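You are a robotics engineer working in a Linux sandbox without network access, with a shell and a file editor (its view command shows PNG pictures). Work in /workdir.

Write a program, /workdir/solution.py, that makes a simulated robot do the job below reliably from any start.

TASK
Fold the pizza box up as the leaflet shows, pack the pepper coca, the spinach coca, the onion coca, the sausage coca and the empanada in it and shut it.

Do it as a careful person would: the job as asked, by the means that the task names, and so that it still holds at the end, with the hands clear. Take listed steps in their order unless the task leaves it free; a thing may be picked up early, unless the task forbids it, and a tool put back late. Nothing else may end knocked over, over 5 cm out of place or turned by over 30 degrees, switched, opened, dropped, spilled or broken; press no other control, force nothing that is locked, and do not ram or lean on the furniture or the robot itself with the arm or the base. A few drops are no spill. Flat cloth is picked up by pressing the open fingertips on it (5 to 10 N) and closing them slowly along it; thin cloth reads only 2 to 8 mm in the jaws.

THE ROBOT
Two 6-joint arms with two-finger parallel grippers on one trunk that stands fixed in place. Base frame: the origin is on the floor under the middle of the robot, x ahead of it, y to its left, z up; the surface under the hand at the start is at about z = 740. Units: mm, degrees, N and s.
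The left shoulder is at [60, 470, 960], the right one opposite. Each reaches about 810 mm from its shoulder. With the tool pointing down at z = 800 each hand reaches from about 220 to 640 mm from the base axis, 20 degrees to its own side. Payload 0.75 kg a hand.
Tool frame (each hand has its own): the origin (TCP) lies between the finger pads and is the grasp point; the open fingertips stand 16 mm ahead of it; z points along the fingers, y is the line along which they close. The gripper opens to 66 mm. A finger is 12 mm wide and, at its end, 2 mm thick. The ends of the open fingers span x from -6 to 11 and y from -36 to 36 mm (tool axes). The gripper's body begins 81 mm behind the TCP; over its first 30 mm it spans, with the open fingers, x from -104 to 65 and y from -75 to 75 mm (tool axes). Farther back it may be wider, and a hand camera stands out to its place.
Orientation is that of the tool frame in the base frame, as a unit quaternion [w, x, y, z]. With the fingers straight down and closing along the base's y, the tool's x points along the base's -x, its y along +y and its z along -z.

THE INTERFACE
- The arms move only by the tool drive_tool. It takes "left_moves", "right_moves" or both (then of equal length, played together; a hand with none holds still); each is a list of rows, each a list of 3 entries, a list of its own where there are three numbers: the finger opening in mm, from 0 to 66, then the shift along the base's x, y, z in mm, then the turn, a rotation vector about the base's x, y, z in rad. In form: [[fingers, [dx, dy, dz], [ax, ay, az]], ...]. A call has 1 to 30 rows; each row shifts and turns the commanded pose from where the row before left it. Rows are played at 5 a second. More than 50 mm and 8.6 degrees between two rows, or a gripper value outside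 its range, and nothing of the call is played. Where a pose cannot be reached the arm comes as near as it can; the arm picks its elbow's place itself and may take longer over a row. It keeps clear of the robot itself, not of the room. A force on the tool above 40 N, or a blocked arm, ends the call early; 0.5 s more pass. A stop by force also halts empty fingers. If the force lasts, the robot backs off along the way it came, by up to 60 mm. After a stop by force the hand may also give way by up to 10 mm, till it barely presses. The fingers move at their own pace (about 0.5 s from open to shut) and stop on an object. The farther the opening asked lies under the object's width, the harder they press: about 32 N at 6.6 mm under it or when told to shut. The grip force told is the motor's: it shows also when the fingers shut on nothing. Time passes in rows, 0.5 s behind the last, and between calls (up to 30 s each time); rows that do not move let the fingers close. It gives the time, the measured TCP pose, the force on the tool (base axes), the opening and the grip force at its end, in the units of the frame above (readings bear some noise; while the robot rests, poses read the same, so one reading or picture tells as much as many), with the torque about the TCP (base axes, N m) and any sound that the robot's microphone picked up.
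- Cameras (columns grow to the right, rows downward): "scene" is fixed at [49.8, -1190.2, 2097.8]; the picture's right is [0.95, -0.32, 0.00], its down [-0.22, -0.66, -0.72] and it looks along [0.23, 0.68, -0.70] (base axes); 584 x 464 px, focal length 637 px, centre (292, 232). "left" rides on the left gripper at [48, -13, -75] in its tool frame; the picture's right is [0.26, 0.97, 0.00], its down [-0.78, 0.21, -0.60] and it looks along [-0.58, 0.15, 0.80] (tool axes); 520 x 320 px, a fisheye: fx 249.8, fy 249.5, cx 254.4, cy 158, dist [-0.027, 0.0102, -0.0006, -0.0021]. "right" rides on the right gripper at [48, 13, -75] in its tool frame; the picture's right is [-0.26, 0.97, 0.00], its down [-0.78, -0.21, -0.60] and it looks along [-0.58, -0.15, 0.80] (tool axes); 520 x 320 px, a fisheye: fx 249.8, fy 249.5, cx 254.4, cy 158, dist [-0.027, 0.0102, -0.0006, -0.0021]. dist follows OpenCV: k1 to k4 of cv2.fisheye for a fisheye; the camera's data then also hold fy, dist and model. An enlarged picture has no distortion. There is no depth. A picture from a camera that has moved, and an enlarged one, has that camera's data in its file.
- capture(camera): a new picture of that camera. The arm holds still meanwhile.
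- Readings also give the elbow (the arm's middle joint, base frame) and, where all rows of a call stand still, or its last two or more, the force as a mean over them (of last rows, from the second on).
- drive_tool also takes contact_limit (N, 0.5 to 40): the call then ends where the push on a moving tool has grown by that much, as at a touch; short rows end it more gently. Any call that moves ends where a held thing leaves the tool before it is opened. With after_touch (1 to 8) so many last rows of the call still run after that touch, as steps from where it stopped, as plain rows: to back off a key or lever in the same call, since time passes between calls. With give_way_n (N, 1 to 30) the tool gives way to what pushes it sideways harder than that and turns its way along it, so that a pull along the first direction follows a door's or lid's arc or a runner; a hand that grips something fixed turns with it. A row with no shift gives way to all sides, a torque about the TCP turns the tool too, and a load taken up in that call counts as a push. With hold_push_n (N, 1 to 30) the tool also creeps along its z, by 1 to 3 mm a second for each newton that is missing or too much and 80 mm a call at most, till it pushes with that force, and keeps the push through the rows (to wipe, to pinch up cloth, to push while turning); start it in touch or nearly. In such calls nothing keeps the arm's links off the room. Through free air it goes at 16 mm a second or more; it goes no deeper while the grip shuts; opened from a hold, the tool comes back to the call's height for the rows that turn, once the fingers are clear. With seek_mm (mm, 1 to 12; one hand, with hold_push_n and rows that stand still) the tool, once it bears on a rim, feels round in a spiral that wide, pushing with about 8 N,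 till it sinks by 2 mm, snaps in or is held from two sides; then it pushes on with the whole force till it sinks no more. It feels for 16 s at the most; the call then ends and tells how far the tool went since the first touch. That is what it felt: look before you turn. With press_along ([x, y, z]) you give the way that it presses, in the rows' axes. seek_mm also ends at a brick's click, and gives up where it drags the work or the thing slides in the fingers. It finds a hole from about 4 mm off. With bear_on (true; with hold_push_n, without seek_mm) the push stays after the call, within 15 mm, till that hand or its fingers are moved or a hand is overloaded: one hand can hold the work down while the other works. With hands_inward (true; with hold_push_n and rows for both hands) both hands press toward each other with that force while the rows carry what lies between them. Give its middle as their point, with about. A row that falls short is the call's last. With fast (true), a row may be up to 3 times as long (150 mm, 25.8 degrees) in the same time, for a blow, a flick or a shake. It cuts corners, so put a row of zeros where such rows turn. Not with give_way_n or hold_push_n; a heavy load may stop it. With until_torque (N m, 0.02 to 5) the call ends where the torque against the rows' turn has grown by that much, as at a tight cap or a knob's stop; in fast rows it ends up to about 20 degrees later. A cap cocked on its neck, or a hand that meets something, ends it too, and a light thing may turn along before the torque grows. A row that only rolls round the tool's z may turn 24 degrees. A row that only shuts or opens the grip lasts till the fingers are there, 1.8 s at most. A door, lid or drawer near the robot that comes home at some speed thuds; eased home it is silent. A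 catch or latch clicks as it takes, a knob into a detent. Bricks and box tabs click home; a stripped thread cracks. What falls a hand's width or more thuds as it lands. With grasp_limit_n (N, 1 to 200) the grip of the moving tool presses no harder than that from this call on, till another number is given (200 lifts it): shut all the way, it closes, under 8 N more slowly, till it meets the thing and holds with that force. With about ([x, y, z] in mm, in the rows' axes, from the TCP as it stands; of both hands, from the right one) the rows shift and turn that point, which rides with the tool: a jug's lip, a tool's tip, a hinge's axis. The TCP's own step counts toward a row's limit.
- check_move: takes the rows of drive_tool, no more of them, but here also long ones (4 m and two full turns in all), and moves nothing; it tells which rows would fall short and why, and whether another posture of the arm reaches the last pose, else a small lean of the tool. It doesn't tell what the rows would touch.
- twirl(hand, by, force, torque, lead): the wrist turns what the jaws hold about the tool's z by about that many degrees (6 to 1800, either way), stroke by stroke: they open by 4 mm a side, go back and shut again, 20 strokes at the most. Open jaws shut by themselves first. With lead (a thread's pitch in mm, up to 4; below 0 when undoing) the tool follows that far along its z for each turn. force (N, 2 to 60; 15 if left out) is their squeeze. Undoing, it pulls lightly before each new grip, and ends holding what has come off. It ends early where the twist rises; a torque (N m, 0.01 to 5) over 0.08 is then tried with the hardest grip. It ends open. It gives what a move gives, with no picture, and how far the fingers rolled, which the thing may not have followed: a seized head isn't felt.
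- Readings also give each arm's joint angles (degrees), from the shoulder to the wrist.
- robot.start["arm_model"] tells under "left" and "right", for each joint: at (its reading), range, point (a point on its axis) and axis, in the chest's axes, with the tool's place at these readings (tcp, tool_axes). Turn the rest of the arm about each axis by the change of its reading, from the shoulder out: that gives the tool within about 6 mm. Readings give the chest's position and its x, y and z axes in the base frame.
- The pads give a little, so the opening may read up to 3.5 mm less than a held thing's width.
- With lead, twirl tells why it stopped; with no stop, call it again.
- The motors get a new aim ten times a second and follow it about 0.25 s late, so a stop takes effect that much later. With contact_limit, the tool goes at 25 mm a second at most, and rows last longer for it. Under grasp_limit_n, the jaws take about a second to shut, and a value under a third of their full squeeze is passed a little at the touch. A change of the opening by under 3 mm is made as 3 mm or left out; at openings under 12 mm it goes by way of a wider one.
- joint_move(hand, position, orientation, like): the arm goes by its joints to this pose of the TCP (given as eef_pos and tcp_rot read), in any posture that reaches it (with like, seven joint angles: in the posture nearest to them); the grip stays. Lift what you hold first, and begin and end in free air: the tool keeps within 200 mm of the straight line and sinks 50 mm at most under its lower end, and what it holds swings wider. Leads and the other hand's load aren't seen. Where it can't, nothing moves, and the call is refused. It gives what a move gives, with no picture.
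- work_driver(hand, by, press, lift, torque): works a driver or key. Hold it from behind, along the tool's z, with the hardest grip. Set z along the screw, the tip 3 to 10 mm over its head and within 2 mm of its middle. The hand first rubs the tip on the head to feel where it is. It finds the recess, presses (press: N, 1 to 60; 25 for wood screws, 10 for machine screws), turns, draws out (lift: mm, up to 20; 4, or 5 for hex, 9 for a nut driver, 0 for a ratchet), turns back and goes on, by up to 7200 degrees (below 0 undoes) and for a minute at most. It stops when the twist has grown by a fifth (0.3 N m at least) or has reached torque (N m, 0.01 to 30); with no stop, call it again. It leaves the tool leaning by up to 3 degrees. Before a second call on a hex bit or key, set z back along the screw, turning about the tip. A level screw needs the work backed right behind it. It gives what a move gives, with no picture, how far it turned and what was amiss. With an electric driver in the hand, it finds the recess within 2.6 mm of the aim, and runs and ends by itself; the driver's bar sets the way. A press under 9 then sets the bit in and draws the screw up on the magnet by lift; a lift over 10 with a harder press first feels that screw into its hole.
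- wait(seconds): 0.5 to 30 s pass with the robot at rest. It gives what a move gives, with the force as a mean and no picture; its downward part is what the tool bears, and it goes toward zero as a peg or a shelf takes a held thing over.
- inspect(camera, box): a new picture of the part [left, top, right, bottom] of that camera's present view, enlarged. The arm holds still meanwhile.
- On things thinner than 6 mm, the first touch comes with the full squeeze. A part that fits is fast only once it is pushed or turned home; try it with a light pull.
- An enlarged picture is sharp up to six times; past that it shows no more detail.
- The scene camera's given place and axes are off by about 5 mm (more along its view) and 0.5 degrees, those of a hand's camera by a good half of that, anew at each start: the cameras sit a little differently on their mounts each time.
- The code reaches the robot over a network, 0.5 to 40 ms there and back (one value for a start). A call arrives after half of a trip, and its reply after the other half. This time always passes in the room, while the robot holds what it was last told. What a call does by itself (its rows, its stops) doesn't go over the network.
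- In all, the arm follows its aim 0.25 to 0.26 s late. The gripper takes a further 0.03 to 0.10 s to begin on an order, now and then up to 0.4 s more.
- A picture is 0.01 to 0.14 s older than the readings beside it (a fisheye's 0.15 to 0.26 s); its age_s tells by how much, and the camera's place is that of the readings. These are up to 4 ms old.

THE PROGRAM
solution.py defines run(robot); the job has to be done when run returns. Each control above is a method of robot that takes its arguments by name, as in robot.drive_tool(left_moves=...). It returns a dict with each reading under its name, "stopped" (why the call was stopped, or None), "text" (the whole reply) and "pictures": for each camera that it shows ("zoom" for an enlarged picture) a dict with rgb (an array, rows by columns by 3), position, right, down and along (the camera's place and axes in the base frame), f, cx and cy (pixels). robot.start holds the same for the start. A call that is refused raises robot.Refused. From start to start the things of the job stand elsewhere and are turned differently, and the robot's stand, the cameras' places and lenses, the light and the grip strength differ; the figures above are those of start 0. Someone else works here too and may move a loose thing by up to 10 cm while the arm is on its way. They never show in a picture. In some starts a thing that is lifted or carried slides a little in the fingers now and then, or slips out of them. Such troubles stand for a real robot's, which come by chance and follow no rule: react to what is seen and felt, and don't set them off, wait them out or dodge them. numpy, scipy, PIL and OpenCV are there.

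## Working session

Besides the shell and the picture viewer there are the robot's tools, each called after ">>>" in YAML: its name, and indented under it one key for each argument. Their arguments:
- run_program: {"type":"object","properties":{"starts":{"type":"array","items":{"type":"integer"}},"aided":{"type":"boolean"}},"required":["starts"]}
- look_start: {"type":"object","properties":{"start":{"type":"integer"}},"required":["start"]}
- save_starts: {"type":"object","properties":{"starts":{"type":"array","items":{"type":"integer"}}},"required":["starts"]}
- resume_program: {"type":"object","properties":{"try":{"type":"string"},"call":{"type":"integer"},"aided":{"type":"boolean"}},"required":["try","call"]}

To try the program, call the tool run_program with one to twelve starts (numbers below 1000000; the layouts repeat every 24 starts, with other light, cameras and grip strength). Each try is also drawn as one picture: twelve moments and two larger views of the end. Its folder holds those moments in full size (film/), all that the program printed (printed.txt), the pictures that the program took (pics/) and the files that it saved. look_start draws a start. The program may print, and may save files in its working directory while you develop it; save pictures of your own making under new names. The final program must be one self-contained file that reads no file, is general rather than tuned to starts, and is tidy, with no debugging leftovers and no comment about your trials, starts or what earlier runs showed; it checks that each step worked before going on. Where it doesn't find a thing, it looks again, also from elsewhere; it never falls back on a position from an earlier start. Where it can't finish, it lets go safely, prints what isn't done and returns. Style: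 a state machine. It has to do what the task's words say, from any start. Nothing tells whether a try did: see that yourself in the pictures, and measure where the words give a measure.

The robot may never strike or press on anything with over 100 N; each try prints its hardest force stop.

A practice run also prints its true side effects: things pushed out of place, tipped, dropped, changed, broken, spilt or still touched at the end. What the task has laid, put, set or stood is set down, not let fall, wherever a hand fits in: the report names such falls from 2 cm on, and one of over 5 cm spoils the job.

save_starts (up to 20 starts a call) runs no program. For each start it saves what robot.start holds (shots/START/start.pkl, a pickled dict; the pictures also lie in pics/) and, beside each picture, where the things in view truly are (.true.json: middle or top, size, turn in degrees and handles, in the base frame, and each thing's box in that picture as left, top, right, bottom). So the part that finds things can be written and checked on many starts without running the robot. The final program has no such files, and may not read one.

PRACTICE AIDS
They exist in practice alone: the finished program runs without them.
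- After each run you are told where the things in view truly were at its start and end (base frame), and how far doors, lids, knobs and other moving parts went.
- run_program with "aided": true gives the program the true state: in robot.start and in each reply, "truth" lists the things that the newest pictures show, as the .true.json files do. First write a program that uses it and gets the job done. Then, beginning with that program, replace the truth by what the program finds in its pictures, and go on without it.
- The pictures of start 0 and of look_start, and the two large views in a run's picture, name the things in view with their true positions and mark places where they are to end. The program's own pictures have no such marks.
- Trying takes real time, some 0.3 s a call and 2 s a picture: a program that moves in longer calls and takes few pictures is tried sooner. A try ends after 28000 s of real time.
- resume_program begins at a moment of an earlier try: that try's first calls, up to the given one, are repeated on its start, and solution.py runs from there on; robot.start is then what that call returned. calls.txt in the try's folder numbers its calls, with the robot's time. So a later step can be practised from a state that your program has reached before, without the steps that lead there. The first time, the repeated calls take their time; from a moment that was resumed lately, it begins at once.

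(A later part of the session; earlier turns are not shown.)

```bash
cd /workdir && wc -l src/* && cat src/a_math.py src/b_card.py
```

```text
   143 src/a_math.py
   156 src/b_card.py
   248 src/c_arm.py
   345 src/d_vision.py
   135 src/e_room.py
    93 src/e_z_food.py
   168 src/f_rig.py
   482 src/g_skills.py
   144 src/h_front.py
   180 src/i_lid.py
   123 src/i_pack.py
   280 src/z_job.py
  2497 total
"""Folds a pizza box from its flat blank, packs five pastries in it and shuts it.

The hand cameras keep track of the box's place and of the angle of each crease, and of how far the arms
truly are from their readings. A state machine picks each next step from what they see.
Units: mm, degrees, N. Poses are 4 x 4 matrices.
"""
import re
from collections import namedtuple
from functools import cached_property, lru_cache
from itertools import product

import cv2
import numpy as np
from scipy import ndimage
from scipy.spatial import cKDTree
from scipy.spatial.transform import Rotation

X, Y, Z = np.eye(3)
NO_FORCE = np.zeros(3)
TABLE = 740.0
FINGERTIP = 16.0


class Stopped(Exception):
    """A move ended early."""


class Stuck(Exception):
    """The job cannot go on."""


# ---------------------------------------------------------------- geometry

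def sin(degrees):
    return np.sin(np.radians(degrees))


def cos(degrees):
    return np.cos(np.radians(degrees))


def bearing(y, x):
    return np.degrees(np.arctan2(y, x))


def wrapped(degrees):
    return (degrees + 180) % 360 - 180


def length(v):
    return np.linalg.norm(v, axis=-1)


def unit(v):
    v = np.asarray(v, float)
    return v / (length(v)[..., None] + 1e-12)


def capped(v, most):
    return v * min(1, most / (length(v) + 1e-9))


def turn(axis, degrees=1.0):
    return cv2.Rodrigues(np.radians(degrees) * np.asarray(axis, float))[0]


def pose(place=(0, 0, 0), rotation=np.eye(3)):
    T = np.eye(4)
    T[:3, :3], T[:3, 3] = rotation, place
    return T


def planar(places, z=TABLE):
    """The poses of things that lie at (x, y, yaw)."""
    x, y, yaw = np.moveaxis(np.asarray(places, float), -1, 0)
    T = np.tile(np.eye(4), np.shape(x) + (1, 1))
    T[..., 0, 0], T[..., 0, 1], T[..., 1, 0], T[..., 1, 1] = cos(yaw), -sin(yaw), sin(yaw), cos(yaw)
    T[..., 0, 3], T[..., 1, 3], T[..., 2, 3] = x, y, z
    return T


def inverse(T):
    return np.linalg.inv(T)


def placed(T, points):
    """Points, or one point, carried by a pose or by each of many."""
    points = np.asarray(points, float)
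    origin = T[..., :3, 3] if points.ndim == 1 else T[..., None, :3, 3]
    return points @ np.swapaxes(T[..., :3, :3], -1, -2) + origin


def difference(a, b):
    """The shift and the turn (a rotation vector in degrees) that take pose b to pose a."""
    return np.r_[a[:3, 3] - b[:3, 3], np.degrees(Rotation.from_matrix(a[:3, :3] @ b[:3, :3].T).as_rotvec())]


def nudged(T, change):
    return pose(T[:3, 3] + change[:3], turn(change[3:]) @ T[:3, :3])


def shifted(T, shift):
    return pose(T[:3, 3] + shift, T[:3, :3])


def backed(T, distance):
    """A tool pose drawn back along its fingers."""
    return shifted(T, -distance * T[:3, 2])


def swing(point, axis, degrees):
    R = turn(axis, degrees)
    return pose(point - R @ point, R)


def lean(toward, degrees):
    """Straight down, tipped toward a level direction."""
    return unit(toward) * sin(degrees) - Z * cos(degrees)


def attitude(along, closing):
    """The tool's rotation with the fingers along one direction and closing along another."""
    z = unit(along)
    y = unit(closing - z * (closing @ z))
    return np.c_[np.cross(y, z), y, z]


def leaning(toward, degrees):
    """The tool's rotation with the fingers tipped one way and closing across it; their tips then grip best."""
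    return attitude(lean(toward, degrees), np.cross(Z, toward))


def tip_at(point, R, y=0.0, x=2.5):
    """The tool's pose that puts the spot (x, y) of its fingertips' plane at a point."""
    return pose(point - R @ [x, y, FINGERTIP], R)


def grid(*axes):
    return np.stack(np.meshgrid(*axes, indexing="ij"), -1).reshape(-1, len(axes)).astype(float)


def rectangle(long, wide):
    return np.array([(1, 1, 0), (-1, 1, 0), (-1, -1, 0), (1, -1, 0)]) * [long / 2, wide / 2, 0]


# ---------------------------------------------------------------- the box
# Its frame: the origin on the table under the middle of the base, u across the box, v from the front to
# the lid. Each panel is given as it lies in the flat blank, with a point of its crease and the way out.

Panel = namedtuple("Panel", "parent crease out outline")
THICKNESS = 3.0
WALL = 51.2
SIDES = ("right side", "left side")
FRONT_EARS = ("right front ear", "left front ear")
BACK_EARS = ("right back ear", "left back ear")
WINGS = ("right lid wing", "left lid wing")
FRONT_CHAIN = ("front wall", "wall top", "inner wall")
FLAP = "lid flap"


def blank_panels():
    def strip(parent, v0, v1, half0, half1):
        outline = np.array([(half0, v0), (half1, v1), (-half1, v1), (-half0, v0)])
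        return Panel(parent, Y * v0, Y * np.sign(v1 - v0), outline)

    panels = {
        "base": strip(None, -91.5, 91.5, 101.5, 101.5),
        "front wall": strip("base", -91.5, -142.7, 102, 102),
        "wall top": strip("front wall", -142.7, -149.2, 98, 98),
        "inner wall": strip("wall top", -149.2, -199.8, 98, 95),
        "back wall": strip("base", 91.5, 142.7, 102, 102),
        "lid": strip("back wall", 142.7, 315.6, 97, 97),
        FLAP: strip("lid", 315.6, 357.6, 92, 80)}
    side = np.array([(101.5, -88.2), (152.7, -88.2), (152.7, 88.2), (101.5, 88.2)])
    ear = np.array([(104.5, 88.2), (150.9, 88.2), (150.9, 127), (141, 146.8), (104.5, 146.8)])
    wing = np.array([(97, 149), (108, 152), (116, 159), (124, 169), (132, 182), (139, 196), (139, 292.5), (97, 308)])
    for k, u in enumerate((1, -1)):
        panels[SIDES[k]] = Panel("base", X * u * 101.5, X * u, side * [u, 1])
        panels[WINGS[k]] = Panel("lid", np.array([u * 97, 245, 0.0]), X * u, wing * [u, 1])
        for names, v in ((FRONT_EARS, -1), (BACK_EARS, 1)):
            panels[names[k]] = Panel(SIDES[k], np.array([u * 101.5, v * 88.2, 0]), Y * v, ear * [u, v])
    return panels


PANELS = blank_panels()
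CREASES = list(PANELS)[1:]
SLOTS = [np.array([(37, -87), (74, -87), (74, -83), (37, -83)]) * [u, 1.0] for u in (1, -1)]
TABS = [np.array([(38.5, -202.4), (71.5, -202.4), (71.5, -199), (38.5, -199)]) * [u, 1.0] for u in (1, -1)]


def panel_poses(angles):
    """For each panel the pose that takes it from the flat blank's middle plane to where it is folded."""
    poses = {"base": pose(Z * THICKNESS / 2)}
    for name in CREASES:
        panel = PANELS[name]
        poses[name] = poses[panel.parent] @ swing(panel.crease, np.cross(panel.out, Z), angles.get(name, 0))
    return poses


def hangs_on(name, crease):
    return name is not None and (name == crease or hangs_on(PANELS[name].parent, crease))


def filled(outline, spacing=8):
    """Points all over a flat panel."""
    corners = outline.astype(np.float32)
    inner = [p for p in grid(*map(np.arange, corners.min(0), corners.max(0), (spacing, spacing)))
             if cv2.pointPolygonTest(corners, tuple(p), False) > 0]
    rim = [np.linspace(a, b, int(length(a - b) / 5) + 2) for a, b in zip(outline, np.roll(outline, 1, 0))]
    return np.pad(np.vstack(inner + rim), ((0, 0), (0, 1)))


PANEL_POINTS = {name: filled(panel.outline) for name, panel in PANELS.items()}


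def card_points(angles, but=()):
    return np.vstack([placed(T, PANEL_POINTS[name]) for name, T in panel_poses(angles).items() if name not in but])


def card_corners(angles):
    return np.vstack([placed(T, np.pad(PANELS[name].outline, ((0, 0), (0, 1))))
                      for name, T in panel_poses(angles).items()])


def springback(bent):
    """Where a crease comes to rest after it was bent this far."""
    return np.maximum(0.63 * bent - 10.5, 0)


class Solid:
    """The box as slabs with white faces and brown cut edges, to tell which edges a camera can see."""
    BROWN, WHITE = 0, 1
    MOST_FACES = 10

    def __init__(self):
        slabs = [(name, panel.outline, THICKNESS / 2, False) for name, panel in PANELS.items()]
        slabs += [("inner wall", tab, THICKNESS / 2, False) for tab in TABS]
        slabs += [("base", slot, THICKNESS / 2 + 0.05, True) for slot in SLOTS]
        self.owners = [list(PANELS).index(slab[0]) for slab in slabs]
        self.planes = np.tile([0, 0, 1, -1e4], (len(slabs), self.MOST_FACES, 1))
        self.colours = np.zeros(self.planes.shape[:2], int)
        samples = []
        for k, (name, outline, half, is_hole) in enumerate(slabs):
            self.planes[k, :2] = [0, 0, 1, -half], [0, 0, -1, -half]
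            self.colours[k, :2] = self.BROWN if is_hole else self.WHITE
            corners = np.pad(outline, ((0, 0), (0, 1)))
            for face, (a, b) in enumerate(zip(corners, np.roll(corners, 1, 0)), 2):
                normal = unit(np.cross(b - a, Z))
                normal *= np.sign(normal @ (a - corners.mean(0)))
                self.planes[k, face] = np.r_[normal, -normal @ a]
                creased = not is_hole and self.is_crease(name, a, b)
                self.colours[k, face] = self.WHITE if creased else self.BROWN
                count = int(length(b - a) / 6) + 1
                for share, z in product((np.arange(count) + 0.5) / count, (half,) if is_hole else (half, -half)):
                    samples.append((a + (b - a) * share + Z * z, unit(b - a), self.owners[k], 1.5 if creased else 0.25))
        self.points, self.tangents, self.panels, self.doubt = map(np.array, zip(*samples))
        self.turns_with = np.array([[hangs_on(name, crease) for crease in CREASES] for name in PANELS])

    @staticmethod
    def is_crease(name, a, b):
        return any(abs((np.array([a, b]) - panel.crease) @ panel.out).max() < 0.1
                   for other, panel in PANELS.items() if name in (other, panel.parent))

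    def cast(self, poses, origin, rays):
        """The colour that each ray meets, and how far away."""
        planes = (self.planes @ inverse(poses[self.owners])).astype(np.float32)
        height = planes[..., :3] @ origin.astype(np.float32) + planes[..., 3]
        slope = (rays.astype(np.float32) @ planes[..., :3].reshape(-1, 3).T).reshape((len(rays),) + height.shape)
        slope[slope == 0] = 1e-9
        reach = -height / slope
        entry = np.where(slope < 0, reach, 0)
        near, far = entry.max(2), np.where(slope > 0, reach, 1e6).min(2)
        near[(near >= far) | (near <= 0)] = 1e6
        each, slab = np.arange(len(rays)), near.argmin(1)
        depth = near[each, slab]
        return np.where(depth < 1e6, self.colours[slab, entry[each, slab].argmax(1)], self.BROWN), depth

    def edges(self, angles, origin, pixel, among=slice(None)):
        """The visible borders of white card: points, directions away from the white, and which samples."""
        poses = np.array(list(panel_poses(angles).values()))
        index = np.arange(len(self.points))[among]
        T = poses[self.panels[index]]
        points = np.einsum("nij,nj->ni", T[:, :3, :3], self.points[index]) + T[:, :3, 3]
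        rays = unit(points - origin)
        across = np.cross(rays, np.einsum("nij,nj->ni", T[:, :3, :3], self.tangents[index]))
        keep = (self.cast(poses, origin, rays)[1] > length(points - origin) - 0.8) & (length(across) > 0.3)
        index, points, rays, across = index[keep], points[keep], rays[keep], unit(across[keep])
        before, after = (self.cast(poses, origin, rays + across * pixel * side)[0] for side in (-0.6, 0.6))
        keep = before + after == self.WHITE
        return points[keep], (across * (before - after)[:, None])[keep], index[keep]

    @staticmethod
    def crease_axes(angles):
        poses = panel_poses(angles)
        return (np.array([placed(poses[name], PANELS[name].crease) for name in CREASES]),
                np.array([poses[name][:3, :3] @ np.cross(PANELS[name].out, Z) for name in CREASES]))


SOLID = Solid()
```

```bash
cd /workdir && cat src/c_arm.py
```

```text
# ---------------------------------------------------------------- the arms

UPPER_ARM, FOREARM, HAND, ELBOW_CRANK = 305.86, 300.0, 199.7, 11.236
WRIST_REACH = 592.0
JOINT_FRICTION = np.array([0.1, 0.68, 0.3, 0.2, 0.28, 0.2])
JOINT_STIFFNESS = np.array([900, 5000, 4000, 200, 1300, 180.0])
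OPEN = 66.0
DOWN = np.diag([-1.0, 1.0, -1.0])

Step = namedtuple("Step", "pose width force", defaults=(None, None, None))
Drive = namedtuple("Drive", "command aim lag width force")
STILL = Step()
RELAX = Step(force=NO_FORCE)


def block_points(*spans, spacing=14):
    points = grid(*[np.linspace(a, b, int((b - a) / spacing) + 2) for a, b in spans])
    return points[((points == points.min(0)) | (points == points.max(0))).any(1)]


@lru_cache
def finger_points(width, side):
    """One wedge-shaped finger, in the tool's frame."""
    points = []
    for depth in np.linspace(0, 97, 14):
        taper = min(depth, 60) * 0.36
        for x, y in product(np.linspace(-4 - taper, 8 + taper, 4), (max(0, depth - 25) * 0.1, 2 + taper)):
            points.append((x, side * (width / 2 + y), FINGERTIP - depth))
    return np.array(points)


HAND_BLOCKS = [block_points((-22, 22), (-75, 75), (-111, -81)), block_points((36, 62), (-25, 25), (-88, -63)),
               block_points((-104, -40), (-21, 21), (-150, -95)), block_points((-35, 33), (-28, 28), (-215, -81))]
FOREARM_POINTS = np.array([(along, 32 * cos(a), 32 * sin(a)) for along in range(0, 320, 24) for a in range(0, 360, 45)])
HAND_CORNERS = np.vstack([grid((-22, 22), (-75, 75), (-111, -81)), grid((-104, -40), (-21, 21), (-150, -95)),
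                          grid((62,), (-25, 25), (-88, -63)), grid((0,), (0,), (-215,))])
FINGER_CORNERS = np.vstack([grid((2.5,), (-35, 35), (FINGERTIP,)), grid((-15, 19), (-46, 46), (-14,)),
                            grid((-26, 30), (-57, 57), (-44,))])


def hand_parts(T, width):
    return [placed(T, part) for part in (finger_points(width, 1), finger_points(width, -1), *HAND_BLOCKS)]


class Linkage:
    """The kinematics of one arm: yaw, shoulder and elbow, then a roll, pitch, roll wrist."""

    def __init__(self, shoulder):
        self.shoulder = np.array(shoulder, float)

    def forward(self, q):
        """The tool's pose, and the points and axes of the joints."""
        upper = turn(Z, q[0]) @ turn(Y, q[1] + ELBOW_CRANK)
        fore = upper @ turn(Y, q[2] - ELBOW_CRANK)
        rolled = fore @ turn(Z, q[3])
        R = rolled @ turn(Y, q[4]) @ turn(Z, q[5])
        elbow = self.shoulder + UPPER_ARM * upper[:, 2]
        wrist = elbow + FOREARM * fore[:, 2]
        return (pose(wrist + HAND * R[:, 2], R), np.array([self.shoulder, self.shoulder, elbow, wrist, wrist, wrist]),
                np.array([Z, upper[:, 1], upper[:, 1], fore[:, 2], rolled[:, 1], R[:, 2]]))

    def pose(self, q):
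        return self.forward(q)[0]

    def tip_jacobian(self, q):
        """The fingertips' shift for each radian of each joint."""
        T, points, axes = self.forward(q)
        return np.cross(axes, placed(T, Z * FINGERTIP) - points).T

    def joints(self, T, least_bend=0.0):
        """The joint angles for a pose, or for each of many. Out of reach, the elbow is as straight as it may be."""
        wrist = T[..., :3, 3] - HAND * T[..., :3, 2] - self.shoulder
        out, up = length(wrist[..., :2]), wrist[..., 2]
        stretch = (out ** 2 + up ** 2 - UPPER_ARM ** 2 - FOREARM ** 2) / (2 * UPPER_ARM * FOREARM)
        bend = np.degrees(np.arccos(np.clip(stretch, -1, cos(least_bend))))
        yaw = bearing(wrist[..., 1], wrist[..., 0])
        tilt = bearing(out, up) - bearing(FOREARM * sin(bend), UPPER_ARM + FOREARM * cos(bend))
        c, s, cy, sy = (v[..., None] for v in (cos(tilt + bend), sin(tilt + bend), cos(yaw), sin(yaw)))
        ahead, y = cy * T[..., 0, :3] + sy * T[..., 1, :3], cy * T[..., 1, :3] - sy * T[..., 0, :3]
        x, z = c * ahead - s * T[..., 2, :3], s * ahead + c * T[..., 2, :3]
        pitch = np.degrees(np.arccos(np.clip(z[..., 2], -1, 1)))
        return np.stack([yaw, tilt - ELBOW_CRANK, bend + ELBOW_CRANK, bearing(y[..., 2], x[..., 2]), pitch,
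                         bearing(z[..., 1], -z[..., 0])], -1)

    def joints_near(self, T, near):
        q = self.joints(T, 13)
        both = near + wrapped(np.array([q, q * [1, 1, 1, 1, -1, 1] + [0, 0, 0, 180, 0, 180]]) - near)
        return both[abs(both - near).sum(1).argmin()]

    def parts(self, T, width):
        """Points on the fingers, the hand and the forearm, for a pose or for each of many."""
        q = self.joints(T)
        heading, tilt = planar(q[..., :1] * Z)[..., :3, :3], q[..., 1:2] + ELBOW_CRANK
        elbow = self.shoulder + UPPER_ARM * (heading[..., 0] * sin(tilt) + Z * cos(tilt))
        along = unit(placed(T, -HAND * Z) - elbow)
        axes = np.stack([along, heading[..., 1], np.cross(along, heading[..., 1])], -2)
        return hand_parts(T, width) + [elbow[..., None, :] + FOREARM_POINTS @ axes]


class Arm:
    """One soft arm. Poses given to it are true ones: it allows for its offsets, friction and give."""

    def __init__(self, rig, name):
        self.rig, self.name = rig, name
        self.side = 1 if name == "left" else -1
        self.linkage = Linkage((60, 470 * self.side, 960))
        self.parking = pose((290, 450 * self.side, 990), DOWN)
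        self.usual_joints = np.array([-45 * self.side, 25, 85, 0, 65, 0])
        self.drive = Drive(self.read_pose(), self.read_joints(), np.zeros(6), self.width, NO_FORCE)
        self.bias = np.zeros(6)
        self.fixed_lag = None
        self.holding = False

    def reading(self, what):
        return self.rig.reply[f"{self.name}_{what}"]

    def read_pose(self):
        return pose(self.reading("eef_pos"), Rotation.from_quat(np.roll(self.reading("tcp_rot"), -1)).as_matrix())

    def read_joints(self):
        return self.linkage.joints(self.read_pose())

    @property
    def width(self):
        return float(np.clip(self.reading("width"), 0, OPEN))

    @property
    def felt(self):
        return np.array(self.reading("contact_force"))

    def true(self, q):
        return self.rig.tracker.true_joints(self, q)

    def motor(self, q):
        return self.rig.tracker.motor_joints(self, q)

    @property
    def pose(self):
        return self.linkage.pose(self.true(self.read_joints()))

    @property
    def aim(self):
        return self.linkage.pose(self.true(self.drive.aim))

    @property
    def other(self):
        return self.rig.arms[self is self.rig.arms[0]]

    def outward(self, point):
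        return unit((point - self.linkage.shoulder) * [1, 1, 0])

    def natural(self, point, tipped=0.0):
        """The rotation in which the arm reaches for a point with its wrist unrolled."""
        return leaning(self.outward(point), tipped)

    def cloud(self, paths, width=OPEN):
        """The room that the arm takes along a path of poses, or along each of many."""
        points = np.concatenate(self.linkage.parts(np.asarray(paths), width), -2)
        return points.reshape(points.shape[:-3] + (-1, 3))

    def ease(self, paths):
        """How far the joints stay from their limits along each path of poses; below 0 it cannot be played."""
        q = self.motor(self.linkage.joints(paths))
        rolls = abs(np.unwrap(q[..., [3, 5]], period=360, axis=-2)).max(-1)
        return np.min([(67 - q[..., 1]) / 5, (q[..., 2] - 27) / 18, (150 - q[..., 2]) / 8, (q[..., 4] - 14) / 8,
                       (120 - q[..., 4]) / 5, (165 - rolls) / 10], axis=(0, -1))

    def miss(self):
        """How far the fingertips are from where they should be."""
        return placed(self.aim, Z * FINGERTIP) - placed(self.pose, Z * FINGERTIP)

    def force_to_arrive(self, axes=3, most=14.0):
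        """The push that makes up for that miss; with two axes, only its level part."""
        J = self.linkage.tip_jacobian(self.read_joints())[:axes]
        give = np.radians(J / JOINT_STIFFNESS) @ J.T + 0.15 * np.eye(axes)
        force = self.drive.force.copy()
        force[:axes] = capped(force[:axes] + 0.85 * np.linalg.solve(give, self.miss()[:axes]), most)
        return force

    def push_for(self, reading, most=34.0):
        """The downward push that brings the force read to about so much."""
        lacking = np.sqrt(max(reading ** 2 - self.felt[:2] @ self.felt[:2], 100)) - self.felt[2]
        return -Z * np.clip(-self.drive.force[2] + np.clip(0.8 * lacking, -8, 12), 0, most)

    def fix_lag(self, start, end):
        """Keep the allowance for friction steady through a move in touch, so that the push does not jump."""
        self.fixed_lag = 0.85 * np.clip(wrapped(self.linkage.joints(end) - self.linkage.joints(start)), -1, 1)

    def plan(self, steps, pace, spin):
        """The drive's state after each row on the way through these steps."""
        _, q, lag, width, force = self.drive
        here, states = self.aim, []
        for step in steps:
            goal = here if step.pose is None else step.pose
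            push = force if step.force is None else step.force
            width = width if step.width is None else float(np.clip(step.width, 0, OPEN))
            way = difference(goal, here)
            count = int(np.ceil(max(length(way[:3]) / pace, length(way[3:]) / spin, length(push - force) / 5, 1) - 1e-6))
            for share in np.arange(1, count + 1) / count:
                last, q = q, self.motor(self.linkage.joints_near(nudged(here, way * share), self.true(q)))
                lag = np.clip(lag + (q - last) / 0.06, -1, 1) if self.fixed_lag is None else self.fixed_lag
                now = force + (push - force) * share
                lead = JOINT_FRICTION * lag + now @ self.linkage.tip_jacobian(q) / JOINT_STIFFNESS
                states.append(Drive(nudged(self.linkage.pose(q + lead), self.bias), q, lag, width, now))
            here, force = goal, push
        return states

    def learn_bias(self):
        """In free air: take in how far from its command the arm has come to rest."""
        q = self.read_joints()
        rest = self.linkage.pose(q + JOINT_FRICTION * self.drive.lag)
        self.drive, self.bias = self.drive._replace(aim=q), difference(self.drive.command, rest)
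        if length(self.bias[3:]) > 6:
            self.drive, self.bias = self.drive._replace(command=rest), np.zeros(6)

    def take_stop(self):
        """After a stop the command lies where the tool has got to."""
        here = self.read_pose()
        self.drive = Drive(here, self.linkage.joints(nudged(here, -self.bias)), np.zeros(6), self.drive.width, NO_FORCE)
        self.fixed_lag = None

    def take_shortfall(self):
        lead = difference(self.drive.command, self.linkage.pose(self.drive.aim))
        self.drive = self.drive._replace(command=nudged(self.read_pose(), lead), aim=self.read_joints())

    def within_reach(self, T):
        """A pose, drawn in toward the shoulder as far as it takes."""
        wrist = placed(T, -HAND * Z) - self.linkage.shoulder
        beyond = length(wrist[:2]) - np.sqrt(max(WRIST_REACH ** 2 - wrist[2] ** 2, 0))
        return shifted(T, -max(beyond, 0) * unit(wrist * [1, 1, 0]))

    def route(self, goal, width=None, height=0.0):
        """Steps that rise, cross over while the joints turn the way their ranges allow, and come down."""
        start = self.aim
        q0, q1 = self.true(self.drive.aim), self.linkage.joints(goal)
        level = max(start[2, 3], goal[2, 3], height)
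        shares = np.linspace(0, 1, int(abs(q1 - q0).max() / 20) + 2)[0 if level > start[2, 3] + 3 else 1:]
        places = [np.r_[start[:2, 3] + (goal - start)[:2, 3] * share, level] for share in shares]
        poses = [pose(place, self.linkage.pose(q0 + (q1 - q0) * share)[:3, :3]) for place, share in zip(places, shares)]
        return [Step(self.within_reach(T), width if share else None) for T, share in zip(poses, shares)] + [Step(goal, width)]

    def move(self, *steps, **options):
        self.rig.move({self: steps}, **options)

    def glide(self, *steps, pace=45):
        self.move(*steps, pace=pace, spin=8, free=True)
```

```bash
cd /workdir && cat src/d_vision.py
```

```text
# ---------------------------------------------------------------- seeing the box

def sample(image, pixels):
    return ndimage.map_coordinates(image, [pixels[..., 1], pixels[..., 0]], order=1, mode="nearest")


def parabola_peak(profiles, index):
    """The fraction by which each profile's peak lies beside its highest sample."""
    a, b, c = (profiles[np.arange(len(index)), index + k] for k in (-1, 0, 1))
    return np.clip(0.5 * (a - c) / np.minimum(a - 2 * b + c, -1e-6), -1, 1)


class Picture:
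    """A picture with its lens, and a mask of where it shows the room and not the robot."""

    def __init__(self, data, arm=None):
        self.rgb, self.arm = np.asarray(data["rgb"]), arm
        self.lens = {key: data.get(key) for key in ("f", "fy", "cx", "cy", "dist")}
        self.fisheye = data.get("model") == "fisheye"
        left, _, right = np.linalg.svd(np.c_[data["right"], data["down"], data["along"]])
        self.pose = pose(data["position"], left @ right)
        if arm:
            self.joints, self.mount = arm.read_joints(), inverse(arm.read_pose()) @ self.pose
        self.pixel = 1 / data["f"]
        self.clear = np.zeros(self.rgb.shape[:2], np.uint8)
        self.clear[3:-3, 3:-3] = 1
        if self.fisheye:
            rows, columns = np.indices(self.clear.shape)
            self.clear[np.hypot(columns - data["cx"], rows - data["cy"]) > 245] = 0
        smooth = cv2.GaussianBlur(self.rgb.astype(np.float32), (0, 0), 0.6)
        self.white = np.maximum(smooth[..., 2] - 0.45 * smooth[..., 0], 0)
        self.scale = cv2.dilate(self.white, np.ones((7, 7), np.uint8)) + 0.3 * np.percentile(self.white, 95) + 3

    def project(self, points):
        """The pixels of points given in the camera's frame."""
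        lens = self.lens
        if self.fisheye:
            radius = length(points[..., :2]) + 1e-9
            angle = np.minimum(np.arctan2(radius, points[..., 2]), 1.4)
            gain = angle * np.polyval([*lens["dist"][::-1], 1], angle ** 2) / radius
        else:
            gain = 1 / np.maximum(points[..., 2], 1e-3)
        focal = [lens["f"], lens["fy"] or lens["f"]]
        return points[..., :2] * gain[..., None] * focal + [lens["cx"] - 0.5, lens["cy"] - 0.5]

    def cells(self, pixels):
        """The nearest row and column, held within the picture."""
        columns, rows = np.moveaxis(np.clip(np.rint(pixels), 0, np.array(self.clear.shape[::-1]) - 1).astype(int), -1, 0)
        return rows, columns

    def shows(self, pixels):
        return self.clear[self.cells(pixels)] > 0

    def hide(self, camera, parts):
        for part in parts:
            points = placed(inverse(camera), part)
            points = points[points[:, 2] > 0.2 * length(points)]
            if len(points) > 2:
                hull = cv2.convexHull(np.rint(self.project(points)).astype(np.int32))
                cv2.fillConvexPoly(self.clear, hull, 0)
                cv2.polylines(self.clear, [hull], True, 0, 5)

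    def edge_maps(self, slack):
        """For twelve directions, how surely the white ends that way within some pixels."""
        gx, gy = (cv2.Sobel(self.white, cv2.CV_32F, *order) / (4 * self.scale) for order in ((1, 0), (0, 1)))
        strength = np.clip((np.hypot(gx, gy) - 0.08) / 0.17, 0, 1) * self.clear
        way = bearing(-gy, -gx)
        disc = cv2.getStructuringElement(cv2.MORPH_ELLIPSE, (2 * slack - 1,) * 2)
        return np.array([cv2.GaussianBlur(cv2.dilate(strength * (abs(wrapped(way - 30 * k)) < 27), disc), (0, 0), slack / 2)
                         for k in range(12)])

    def find_edges(self, rays, across, reach):
        """How many pixels beside each ray the white ends, and whether it does so clearly."""
        steps = np.arange(-reach - 1.5, reach + 1.6, 0.5)
        pixels = self.project(rays[:, None] + across[:, None] * (steps * self.pixel)[:, None])
        white = sample(self.white, pixels)
        drop = (white[:, :-4] - white[:, 4:]) / sample(self.scale, pixels[:, 2:-2])
        steps, inner = steps[2:-2], drop[:, 1:-1]
        peaks = (inner >= drop[:, :-2]) & (inner > drop[:, 2:]) & (inner > 0.13) & self.shows(pixels[:, 3:-3])
        best = (peaks * np.minimum(inner, 0.35) / (1 + (steps[1:-1] / reach) ** 2 * 2)).argmax(1)
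        return steps[best + 1] + 0.5 * parabola_peak(drop, best + 1), peaks.any(1)


def finger_lines(width):
    """Points on the fingertips' outlines, the way along each line, and a point inside that finger."""
    a, b = np.array([7.7, width / 2, FINGERTIP]), np.array([-2.6, width / 2, FINGERTIP])
    lines = ((a + Y, np.array([0.2, 0.46, -1]) * 18, 8), (a, b - a, 6), (b, np.array([-0.32, 0.09, -1]) * 25, 8))
    one = np.array([(start + way * share, unit(way), (2.5, width / 2 + 2, 6))
                    for start, way, count in lines for share in np.linspace(0.2, 0.85, count)])
    return np.moveaxis(np.r_[one, one * [1, -1, 1]], 1, 0)


class Tracker:
    """A Kalman filter over each arm's joint offsets, camera mount and joint gains, the box's place and its creases."""
    PER_ARM = 18
    PLACE, ANGLES = slice(36, 39), slice(39, 39 + len(CREASES))
    SIZE = ANGLES.stop
    PICTURE_DOUBT = np.r_[[0.4] * 3, [0.1] * 3, [0.4] * len(CREASES)]

    def __init__(self):
        self.x, self.guesses = np.zeros(self.SIZE), ()
        arm = [1.2, 1, 1, 2.5, 2, 1.5] + [3] * 3 + [0.3] * 3 + [0.006, 0.012, 0.012, 0.004, 0.006, 0.002]
        self.P = np.diag(np.array(arm * 2 + [300, 300, 90] + [0.2] * len(CREASES)) ** 2)

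    def first(self, arm):
        return 0 if arm.name == "left" else self.PER_ARM

    def true_joints(self, arm, read, x=None):
        own = (self.x if x is None else x)[self.first(arm):]
        return read + own[:6] + own[12:18] * (read - arm.usual_joints)

    def motor_joints(self, arm, true):
        own = self.x[self.first(arm):]
        return arm.usual_joints + (true - own[:6] - arm.usual_joints) / (1 + own[12:18])

    @property
    def place(self):
        return self.x[self.PLACE].copy()

    @property
    def angles(self):
        return dict(zip(CREASES, self.x[self.ANGLES]))

    @property
    def doubts(self):
        return dict(zip(CREASES, np.sqrt(np.diag(self.P))[self.ANGLES]))

    @property
    def place_doubt(self):
        return np.sqrt(np.diag(self.P))[self.PLACE]

    def knows(self, creases, within):
        return not self.guesses and self.place_doubt[2] < 1.2 and all(self.doubts[name] < within for name in creases)

    def assume(self, index, value, doubt):
        self.P[index, :] = self.P[:, index] = 0
        self.x[index], self.P[index, index] = value, doubt ** 2

    def assume_place(self, place, mm, degrees):
        for index, value, doubt in zip(np.r_[self.PLACE], place, (mm, mm, degrees)):
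            self.assume(index, value, doubt)

    def assume_angle(self, crease, angle, doubt):
        self.assume(self.ANGLES.start + CREASES.index(crease), angle, doubt)

    def loosen(self, mm, degrees, creases=(), by=0.0):
        """The box may have moved by about so much, and some of its creases too."""
        doubt = np.r_[np.zeros(self.PLACE.start), mm, mm, degrees, [by * (name in creases) for name in CREASES]]
        self.P += np.diag(doubt ** 2)

    def camera(self, picture, x=None):
        """Where a picture was truly taken from."""
        if picture.arm is None:
            return picture.pose
        arm, mount = picture.arm, (self.x if x is None else x)[self.first(picture.arm):][6:12]
        return arm.linkage.pose(self.true_joints(arm, picture.joints, x)) @ nudged(picture.mount, mount)

    def fit_fingers(self, picture):
        """Find where the camera sits on the hand from the outlines of the fingertips."""
        arm = picture.arm
        span = slice(self.first(arm) + 6, self.first(arm) + 12)
        mount = nudged(picture.mount, self.x[span])
        spread = self.P[span, span] + np.diag([0.25] * 3 + [0.06] * 3) ** 2
        points, along, inside = finger_lines(arm.width)
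        image = cv2.GaussianBlur(picture.rgb.astype(np.float32).max(2), (0, 0), 0.7)

        def outline(change):
            at, ahead, within = picture.project(placed(inverse(nudged(mount, change)), [points, points + along, inside]))
            normal = unit((ahead - at)[:, ::-1] * [1, -1])
            return at, normal * np.sign(((at - within) * normal).sum(1))[:, None]

        change = np.zeros(6)
        if spread[0, 0] > 2:
            slides, logarithm, tries = grid(range(-26, 27), range(-26, 27))[:, None], np.log(image + 10), []
            for depth in np.arange(-7.5, 8, 2.5):
                at, normal = outline(np.r_[mount[:3, 2] * depth, 0, 0, 0])
                rise = sample(logarithm, at + slides + normal * 1.5) - sample(logarithm, at + slides - normal * 1.5)
                score = np.clip(rise, -0.5, 0.6).sum(1)
                tries.append((score.max(), *(-slides[score.argmax(), 0] * (105 - depth) * picture.pixel), depth))
            change[:3] = mount[:3, :3] @ max(tries)[1:]
        for reach in (4, 3, 2, 2):
            at, normal = outline(change)
            steps = np.arange(-reach - 1, reach + 1.1, 0.5)
            profile = sample(image, at[:, None] + normal[:, None] * steps[:, None])
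            rise = profile[:, 2:] - profile[:, :-2]
            best = rise[:, 1:-1].argmax(1) + 1
            error, clear = steps[best + 1] + 0.5 * parabola_peak(rise, best), rise[np.arange(len(at)), best] > 10
            J = np.stack([((outline(change + 0.1 * e)[0] - at) * normal).sum(1) / 0.1 for e in np.eye(6)], 1)
            weight = clear / (1 + (3 * error / reach) ** 2) ** 2 / 0.6 ** 2
            information = J.T @ (J * weight[:, None]) + inverse(spread)
            change += np.linalg.solve(information, J.T @ (weight * error) - inverse(spread) @ change)
        if (clear & (abs(error) < 1)).sum() > 24:
            gain = self.P[:, span] @ inverse(spread)
            self.x = self.x + gain @ change
            self.P = self.P - gain @ (spread - inverse(information)) @ gain.T

    def assume_angles(self, guess):
        for crease, (angle, doubt) in guess.items():
            self.assume_angle(crease, angle, doubt)

    def expect_either(self, *guesses):
        """Some creases are in one of several states, each given as angles with their doubts."""
        self.guesses = guesses
        self.assume_angles(guesses[0])

    def possible_angles(self):
        """The states that the box may be in, as far as is known."""
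        angles, doubts = self.angles, self.doubts
        for guess, sign in product(self.guesses or [{}], (-1.5, 0, 1.5)):
            states = {**{name: (angles[name], doubts[name]) for name in CREASES}, **guess}
            yield {name: angle + sign * doubt for name, (angle, doubt) in states.items()}

    def fit_box(self, picture):
        """Match the box's model to a picture. Tells whether the picture agrees with it."""
        fits = []
        for guess in self.guesses or [{}]:
            self.assume_angles(guess)
            fits.append(BoxFit(self, picture, guess))
            fits[-1].run()
        fit = max(fits, key=lambda fit: fit.score)
        self.assume_angles(fit.guess)
        if fit.matched < min(max(0.5 * fit.expected, 40), max(0.8 * fit.expected, 20)):
            return fit.expected < 25
        close = [other for other in fits if other.score > fit.score - 12]
        if all(abs(other.x - fit.x)[self.ANGLES].max() < 10 for other in close):
            self.x, self.P, self.guesses = fit.x[:self.SIZE], inverse(fit.information)[:self.SIZE, :self.SIZE], ()
        return True


class BoxFit:
    """One picture's match: a coarse search for the place and for doubtful creases, then a fine fit of all."""

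    def __init__(self, tracker, picture, guess):
        self.tracker, self.picture, self.guess = tracker, picture, guess
        self.prior = np.r_[tracker.x, np.zeros(len(tracker.PICTURE_DOUBT))]
        self.x = self.prior.copy()
        self.spread = np.diag(np.r_[np.zeros(tracker.SIZE), tracker.PICTURE_DOUBT ** 2])
        self.spread[:tracker.SIZE, :tracker.SIZE] = tracker.P
        self.information = inverse(self.spread)
        self.open = np.array([doubt > 2.5 for doubt in tracker.doubts.values()])
        self.matched = self.expected = 0

    def run(self):
        wrist = self.tracker.first(self.picture.arm) + 3
        self.search_place()
        self.refine((4, 3) if self.spread[wrist, wrist] < 0.3 else (12, 12, 9, 6, 4, 3))
        self.search_angles()
        self.refine((4, 3, 2, 2))

    @property
    def score(self):
        return self.matched - (self.expected - self.matched)

    def camera(self, x):
        """The camera's pose in the box's frame."""
        T = inverse(planar(x[Tracker.PLACE])) @ self.tracker.camera(self.picture, x)
        return nudged(T, x[Tracker.SIZE:][:6])

    def angles(self):
        return dict(zip(CREASES, self.x[Tracker.ANGLES] + self.x[Tracker.SIZE + 6:]))

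    def sensitivity(self):
        """How the camera's pose and the creases change with the state."""
        G, here, first = np.zeros((6 + len(CREASES), len(self.x))), self.camera(self.x), self.tracker.first(self.picture.arm)
        for k in np.r_[first:first + Tracker.PER_ARM, Tracker.PLACE]:
            G[:6, k] = difference(self.camera(self.x + 1e-3 * np.eye(len(self.x))[k]), here) / 1e-3
        G[6:, Tracker.ANGLES], G[:, Tracker.SIZE:] = np.eye(len(CREASES)), np.eye(len(G))
        return G

    def settled(self):
        """The samples that hang on no crease whose angle is still open."""
        return ~SOLID.turns_with[:, self.open].any(1)[SOLID.panels]

    def support(self, maps, camera, points, across):
        """How well the picture bears out each edge point, seen from a camera or from each of many."""
        view = inverse(camera)
        at = self.picture.project(placed(view, points))
        way = self.picture.project(placed(view, points + across)) - at
        heading = np.rint(bearing(way[..., 1], way[..., 0]) / 30).astype(int) % 12
        return (maps[(heading, *self.picture.cells(at))] - 0.3) * self.picture.shows(at)

    def search_place(self):
        camera = self.camera(self.x)
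        G = self.sensitivity()[:6]
        doubt = np.sqrt(np.diag(G @ self.spread @ G.T))
        mm, degrees = self.tracker.place_doubt[:2].max() + doubt[3:5].max() * camera[2, 3] / 57, doubt[5]
        points, across, _ = SOLID.edges(self.angles(), camera[:3, 3], self.picture.pixel, self.settled())
        if len(points) < 20:
            return
        pick = np.linspace(0, len(points) - 1, min(len(points), 160)).astype(int)
        best = np.zeros(3)
        reach = np.clip(3 * np.array([mm, mm, degrees]), [4, 4, 1.5], [110, 110, 24])
        for _ in range(2):
            slack = int(np.clip(reach[0] / 9 / (camera[2, 3] * self.picture.pixel), 2, 8))
            moves = best + grid(*(np.linspace(-r, r, n) for r, n in zip(reach, (17, 17, 11))))
            score = self.support(self.picture.edge_maps(slack), inverse(planar(moves, 0)) @ camera, points[pick], across[pick])
            best = moves[(score.sum(1) - 0.5 * ((moves / [mm + 1, mm + 1, degrees + 0.5]) ** 2).sum(1)).argmax()]
            reach = reach / 4
            if slack == 2:
                break
        self.x[Tracker.PLACE] += np.r_[(planar(self.x[Tracker.PLACE])[:2, :2] @ best[:2]), best[2]]

    def search_angles(self):
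        maps, camera = self.picture.edge_maps(2), self.camera(self.x)
        for k in np.flatnonzero(self.open):
            name, index = CREASES[k], Tracker.ANGLES.start + k
            self.open[k] = False
            among = SOLID.turns_with[SOLID.panels, k] & self.settled()
            doubt = np.sqrt(self.spread[index, index])
            reach = max(3 * doubt, 24)
            tries = np.arange(-reach, reach + 1, 0.7 if name in ("back wall", "lid") else 1.5)
            tries = tries[abs(self.prior[index] + tries - 60) < 130]
            scores = np.array([self.support(maps, camera, *SOLID.edges(
                {**self.angles(), name: self.prior[index] + off}, camera[:3, 3], self.picture.pixel, among)[:2]).sum()
                for off in tries])
            ranks = scores - np.minimum(0.5 * (tries / doubt) ** 2, 5)
            best = ranks.argmax()
            rivals = ranks[abs(tries - tries[best]) > 12]
            if among.any() and scores[best] > 2 and ranks[best] > rivals.max(initial=-9) + 1:
                self.x[index] = self.prior[index] + tries[best]
            else:
                self.open[k] = True

    def refine(self, reaches):
        for reach in reaches:
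            camera, angles, picture = self.camera(self.x), self.angles(), self.picture
            points, across, index = SOLID.edges(angles, camera[:3, 3], picture.pixel, self.settled())
            keep = picture.shows(picture.project(placed(inverse(camera), points)))
            points, across, index = points[keep], across[keep], index[keep]
            sight = points - camera[:3, 3]
            span = length(sight) * picture.pixel
            error, found = picture.find_edges(unit(sight) @ camera[:3, :3], across @ camera[:3, :3], reach)
            hinges, axes = SOLID.crease_axes(angles)
            lever = (np.cross(axes, points[:, None] - hinges) * across[:, None]).sum(2) * SOLID.turns_with[SOLID.panels[index]]
            J = np.c_[-across, -np.radians(np.cross(sight, across)), np.radians(lever)] / span[:, None] @ self.sensitivity()
            doubt = 0.5 ** 2 + (SOLID.doubt[index] / span) ** 2
            change, slack = np.zeros(len(self.x)), inverse(self.spread)
            for scale in (reach / 2, reach / 3):
                weight = found / (1 + (error - J @ change) ** 2 / (scale ** 2 + doubt)) ** 2 / doubt / max(4, scale ** 2)
                self.information = J.T @ (J * weight[:, None]) + slack
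                change = np.linalg.solve(self.information, J.T @ (weight * error) - slack @ (self.x - self.prior))
            self.x += change
            self.matched, self.expected = (found & ((error - J @ change) ** 2 < 1 + doubt)).sum(), len(points)
```

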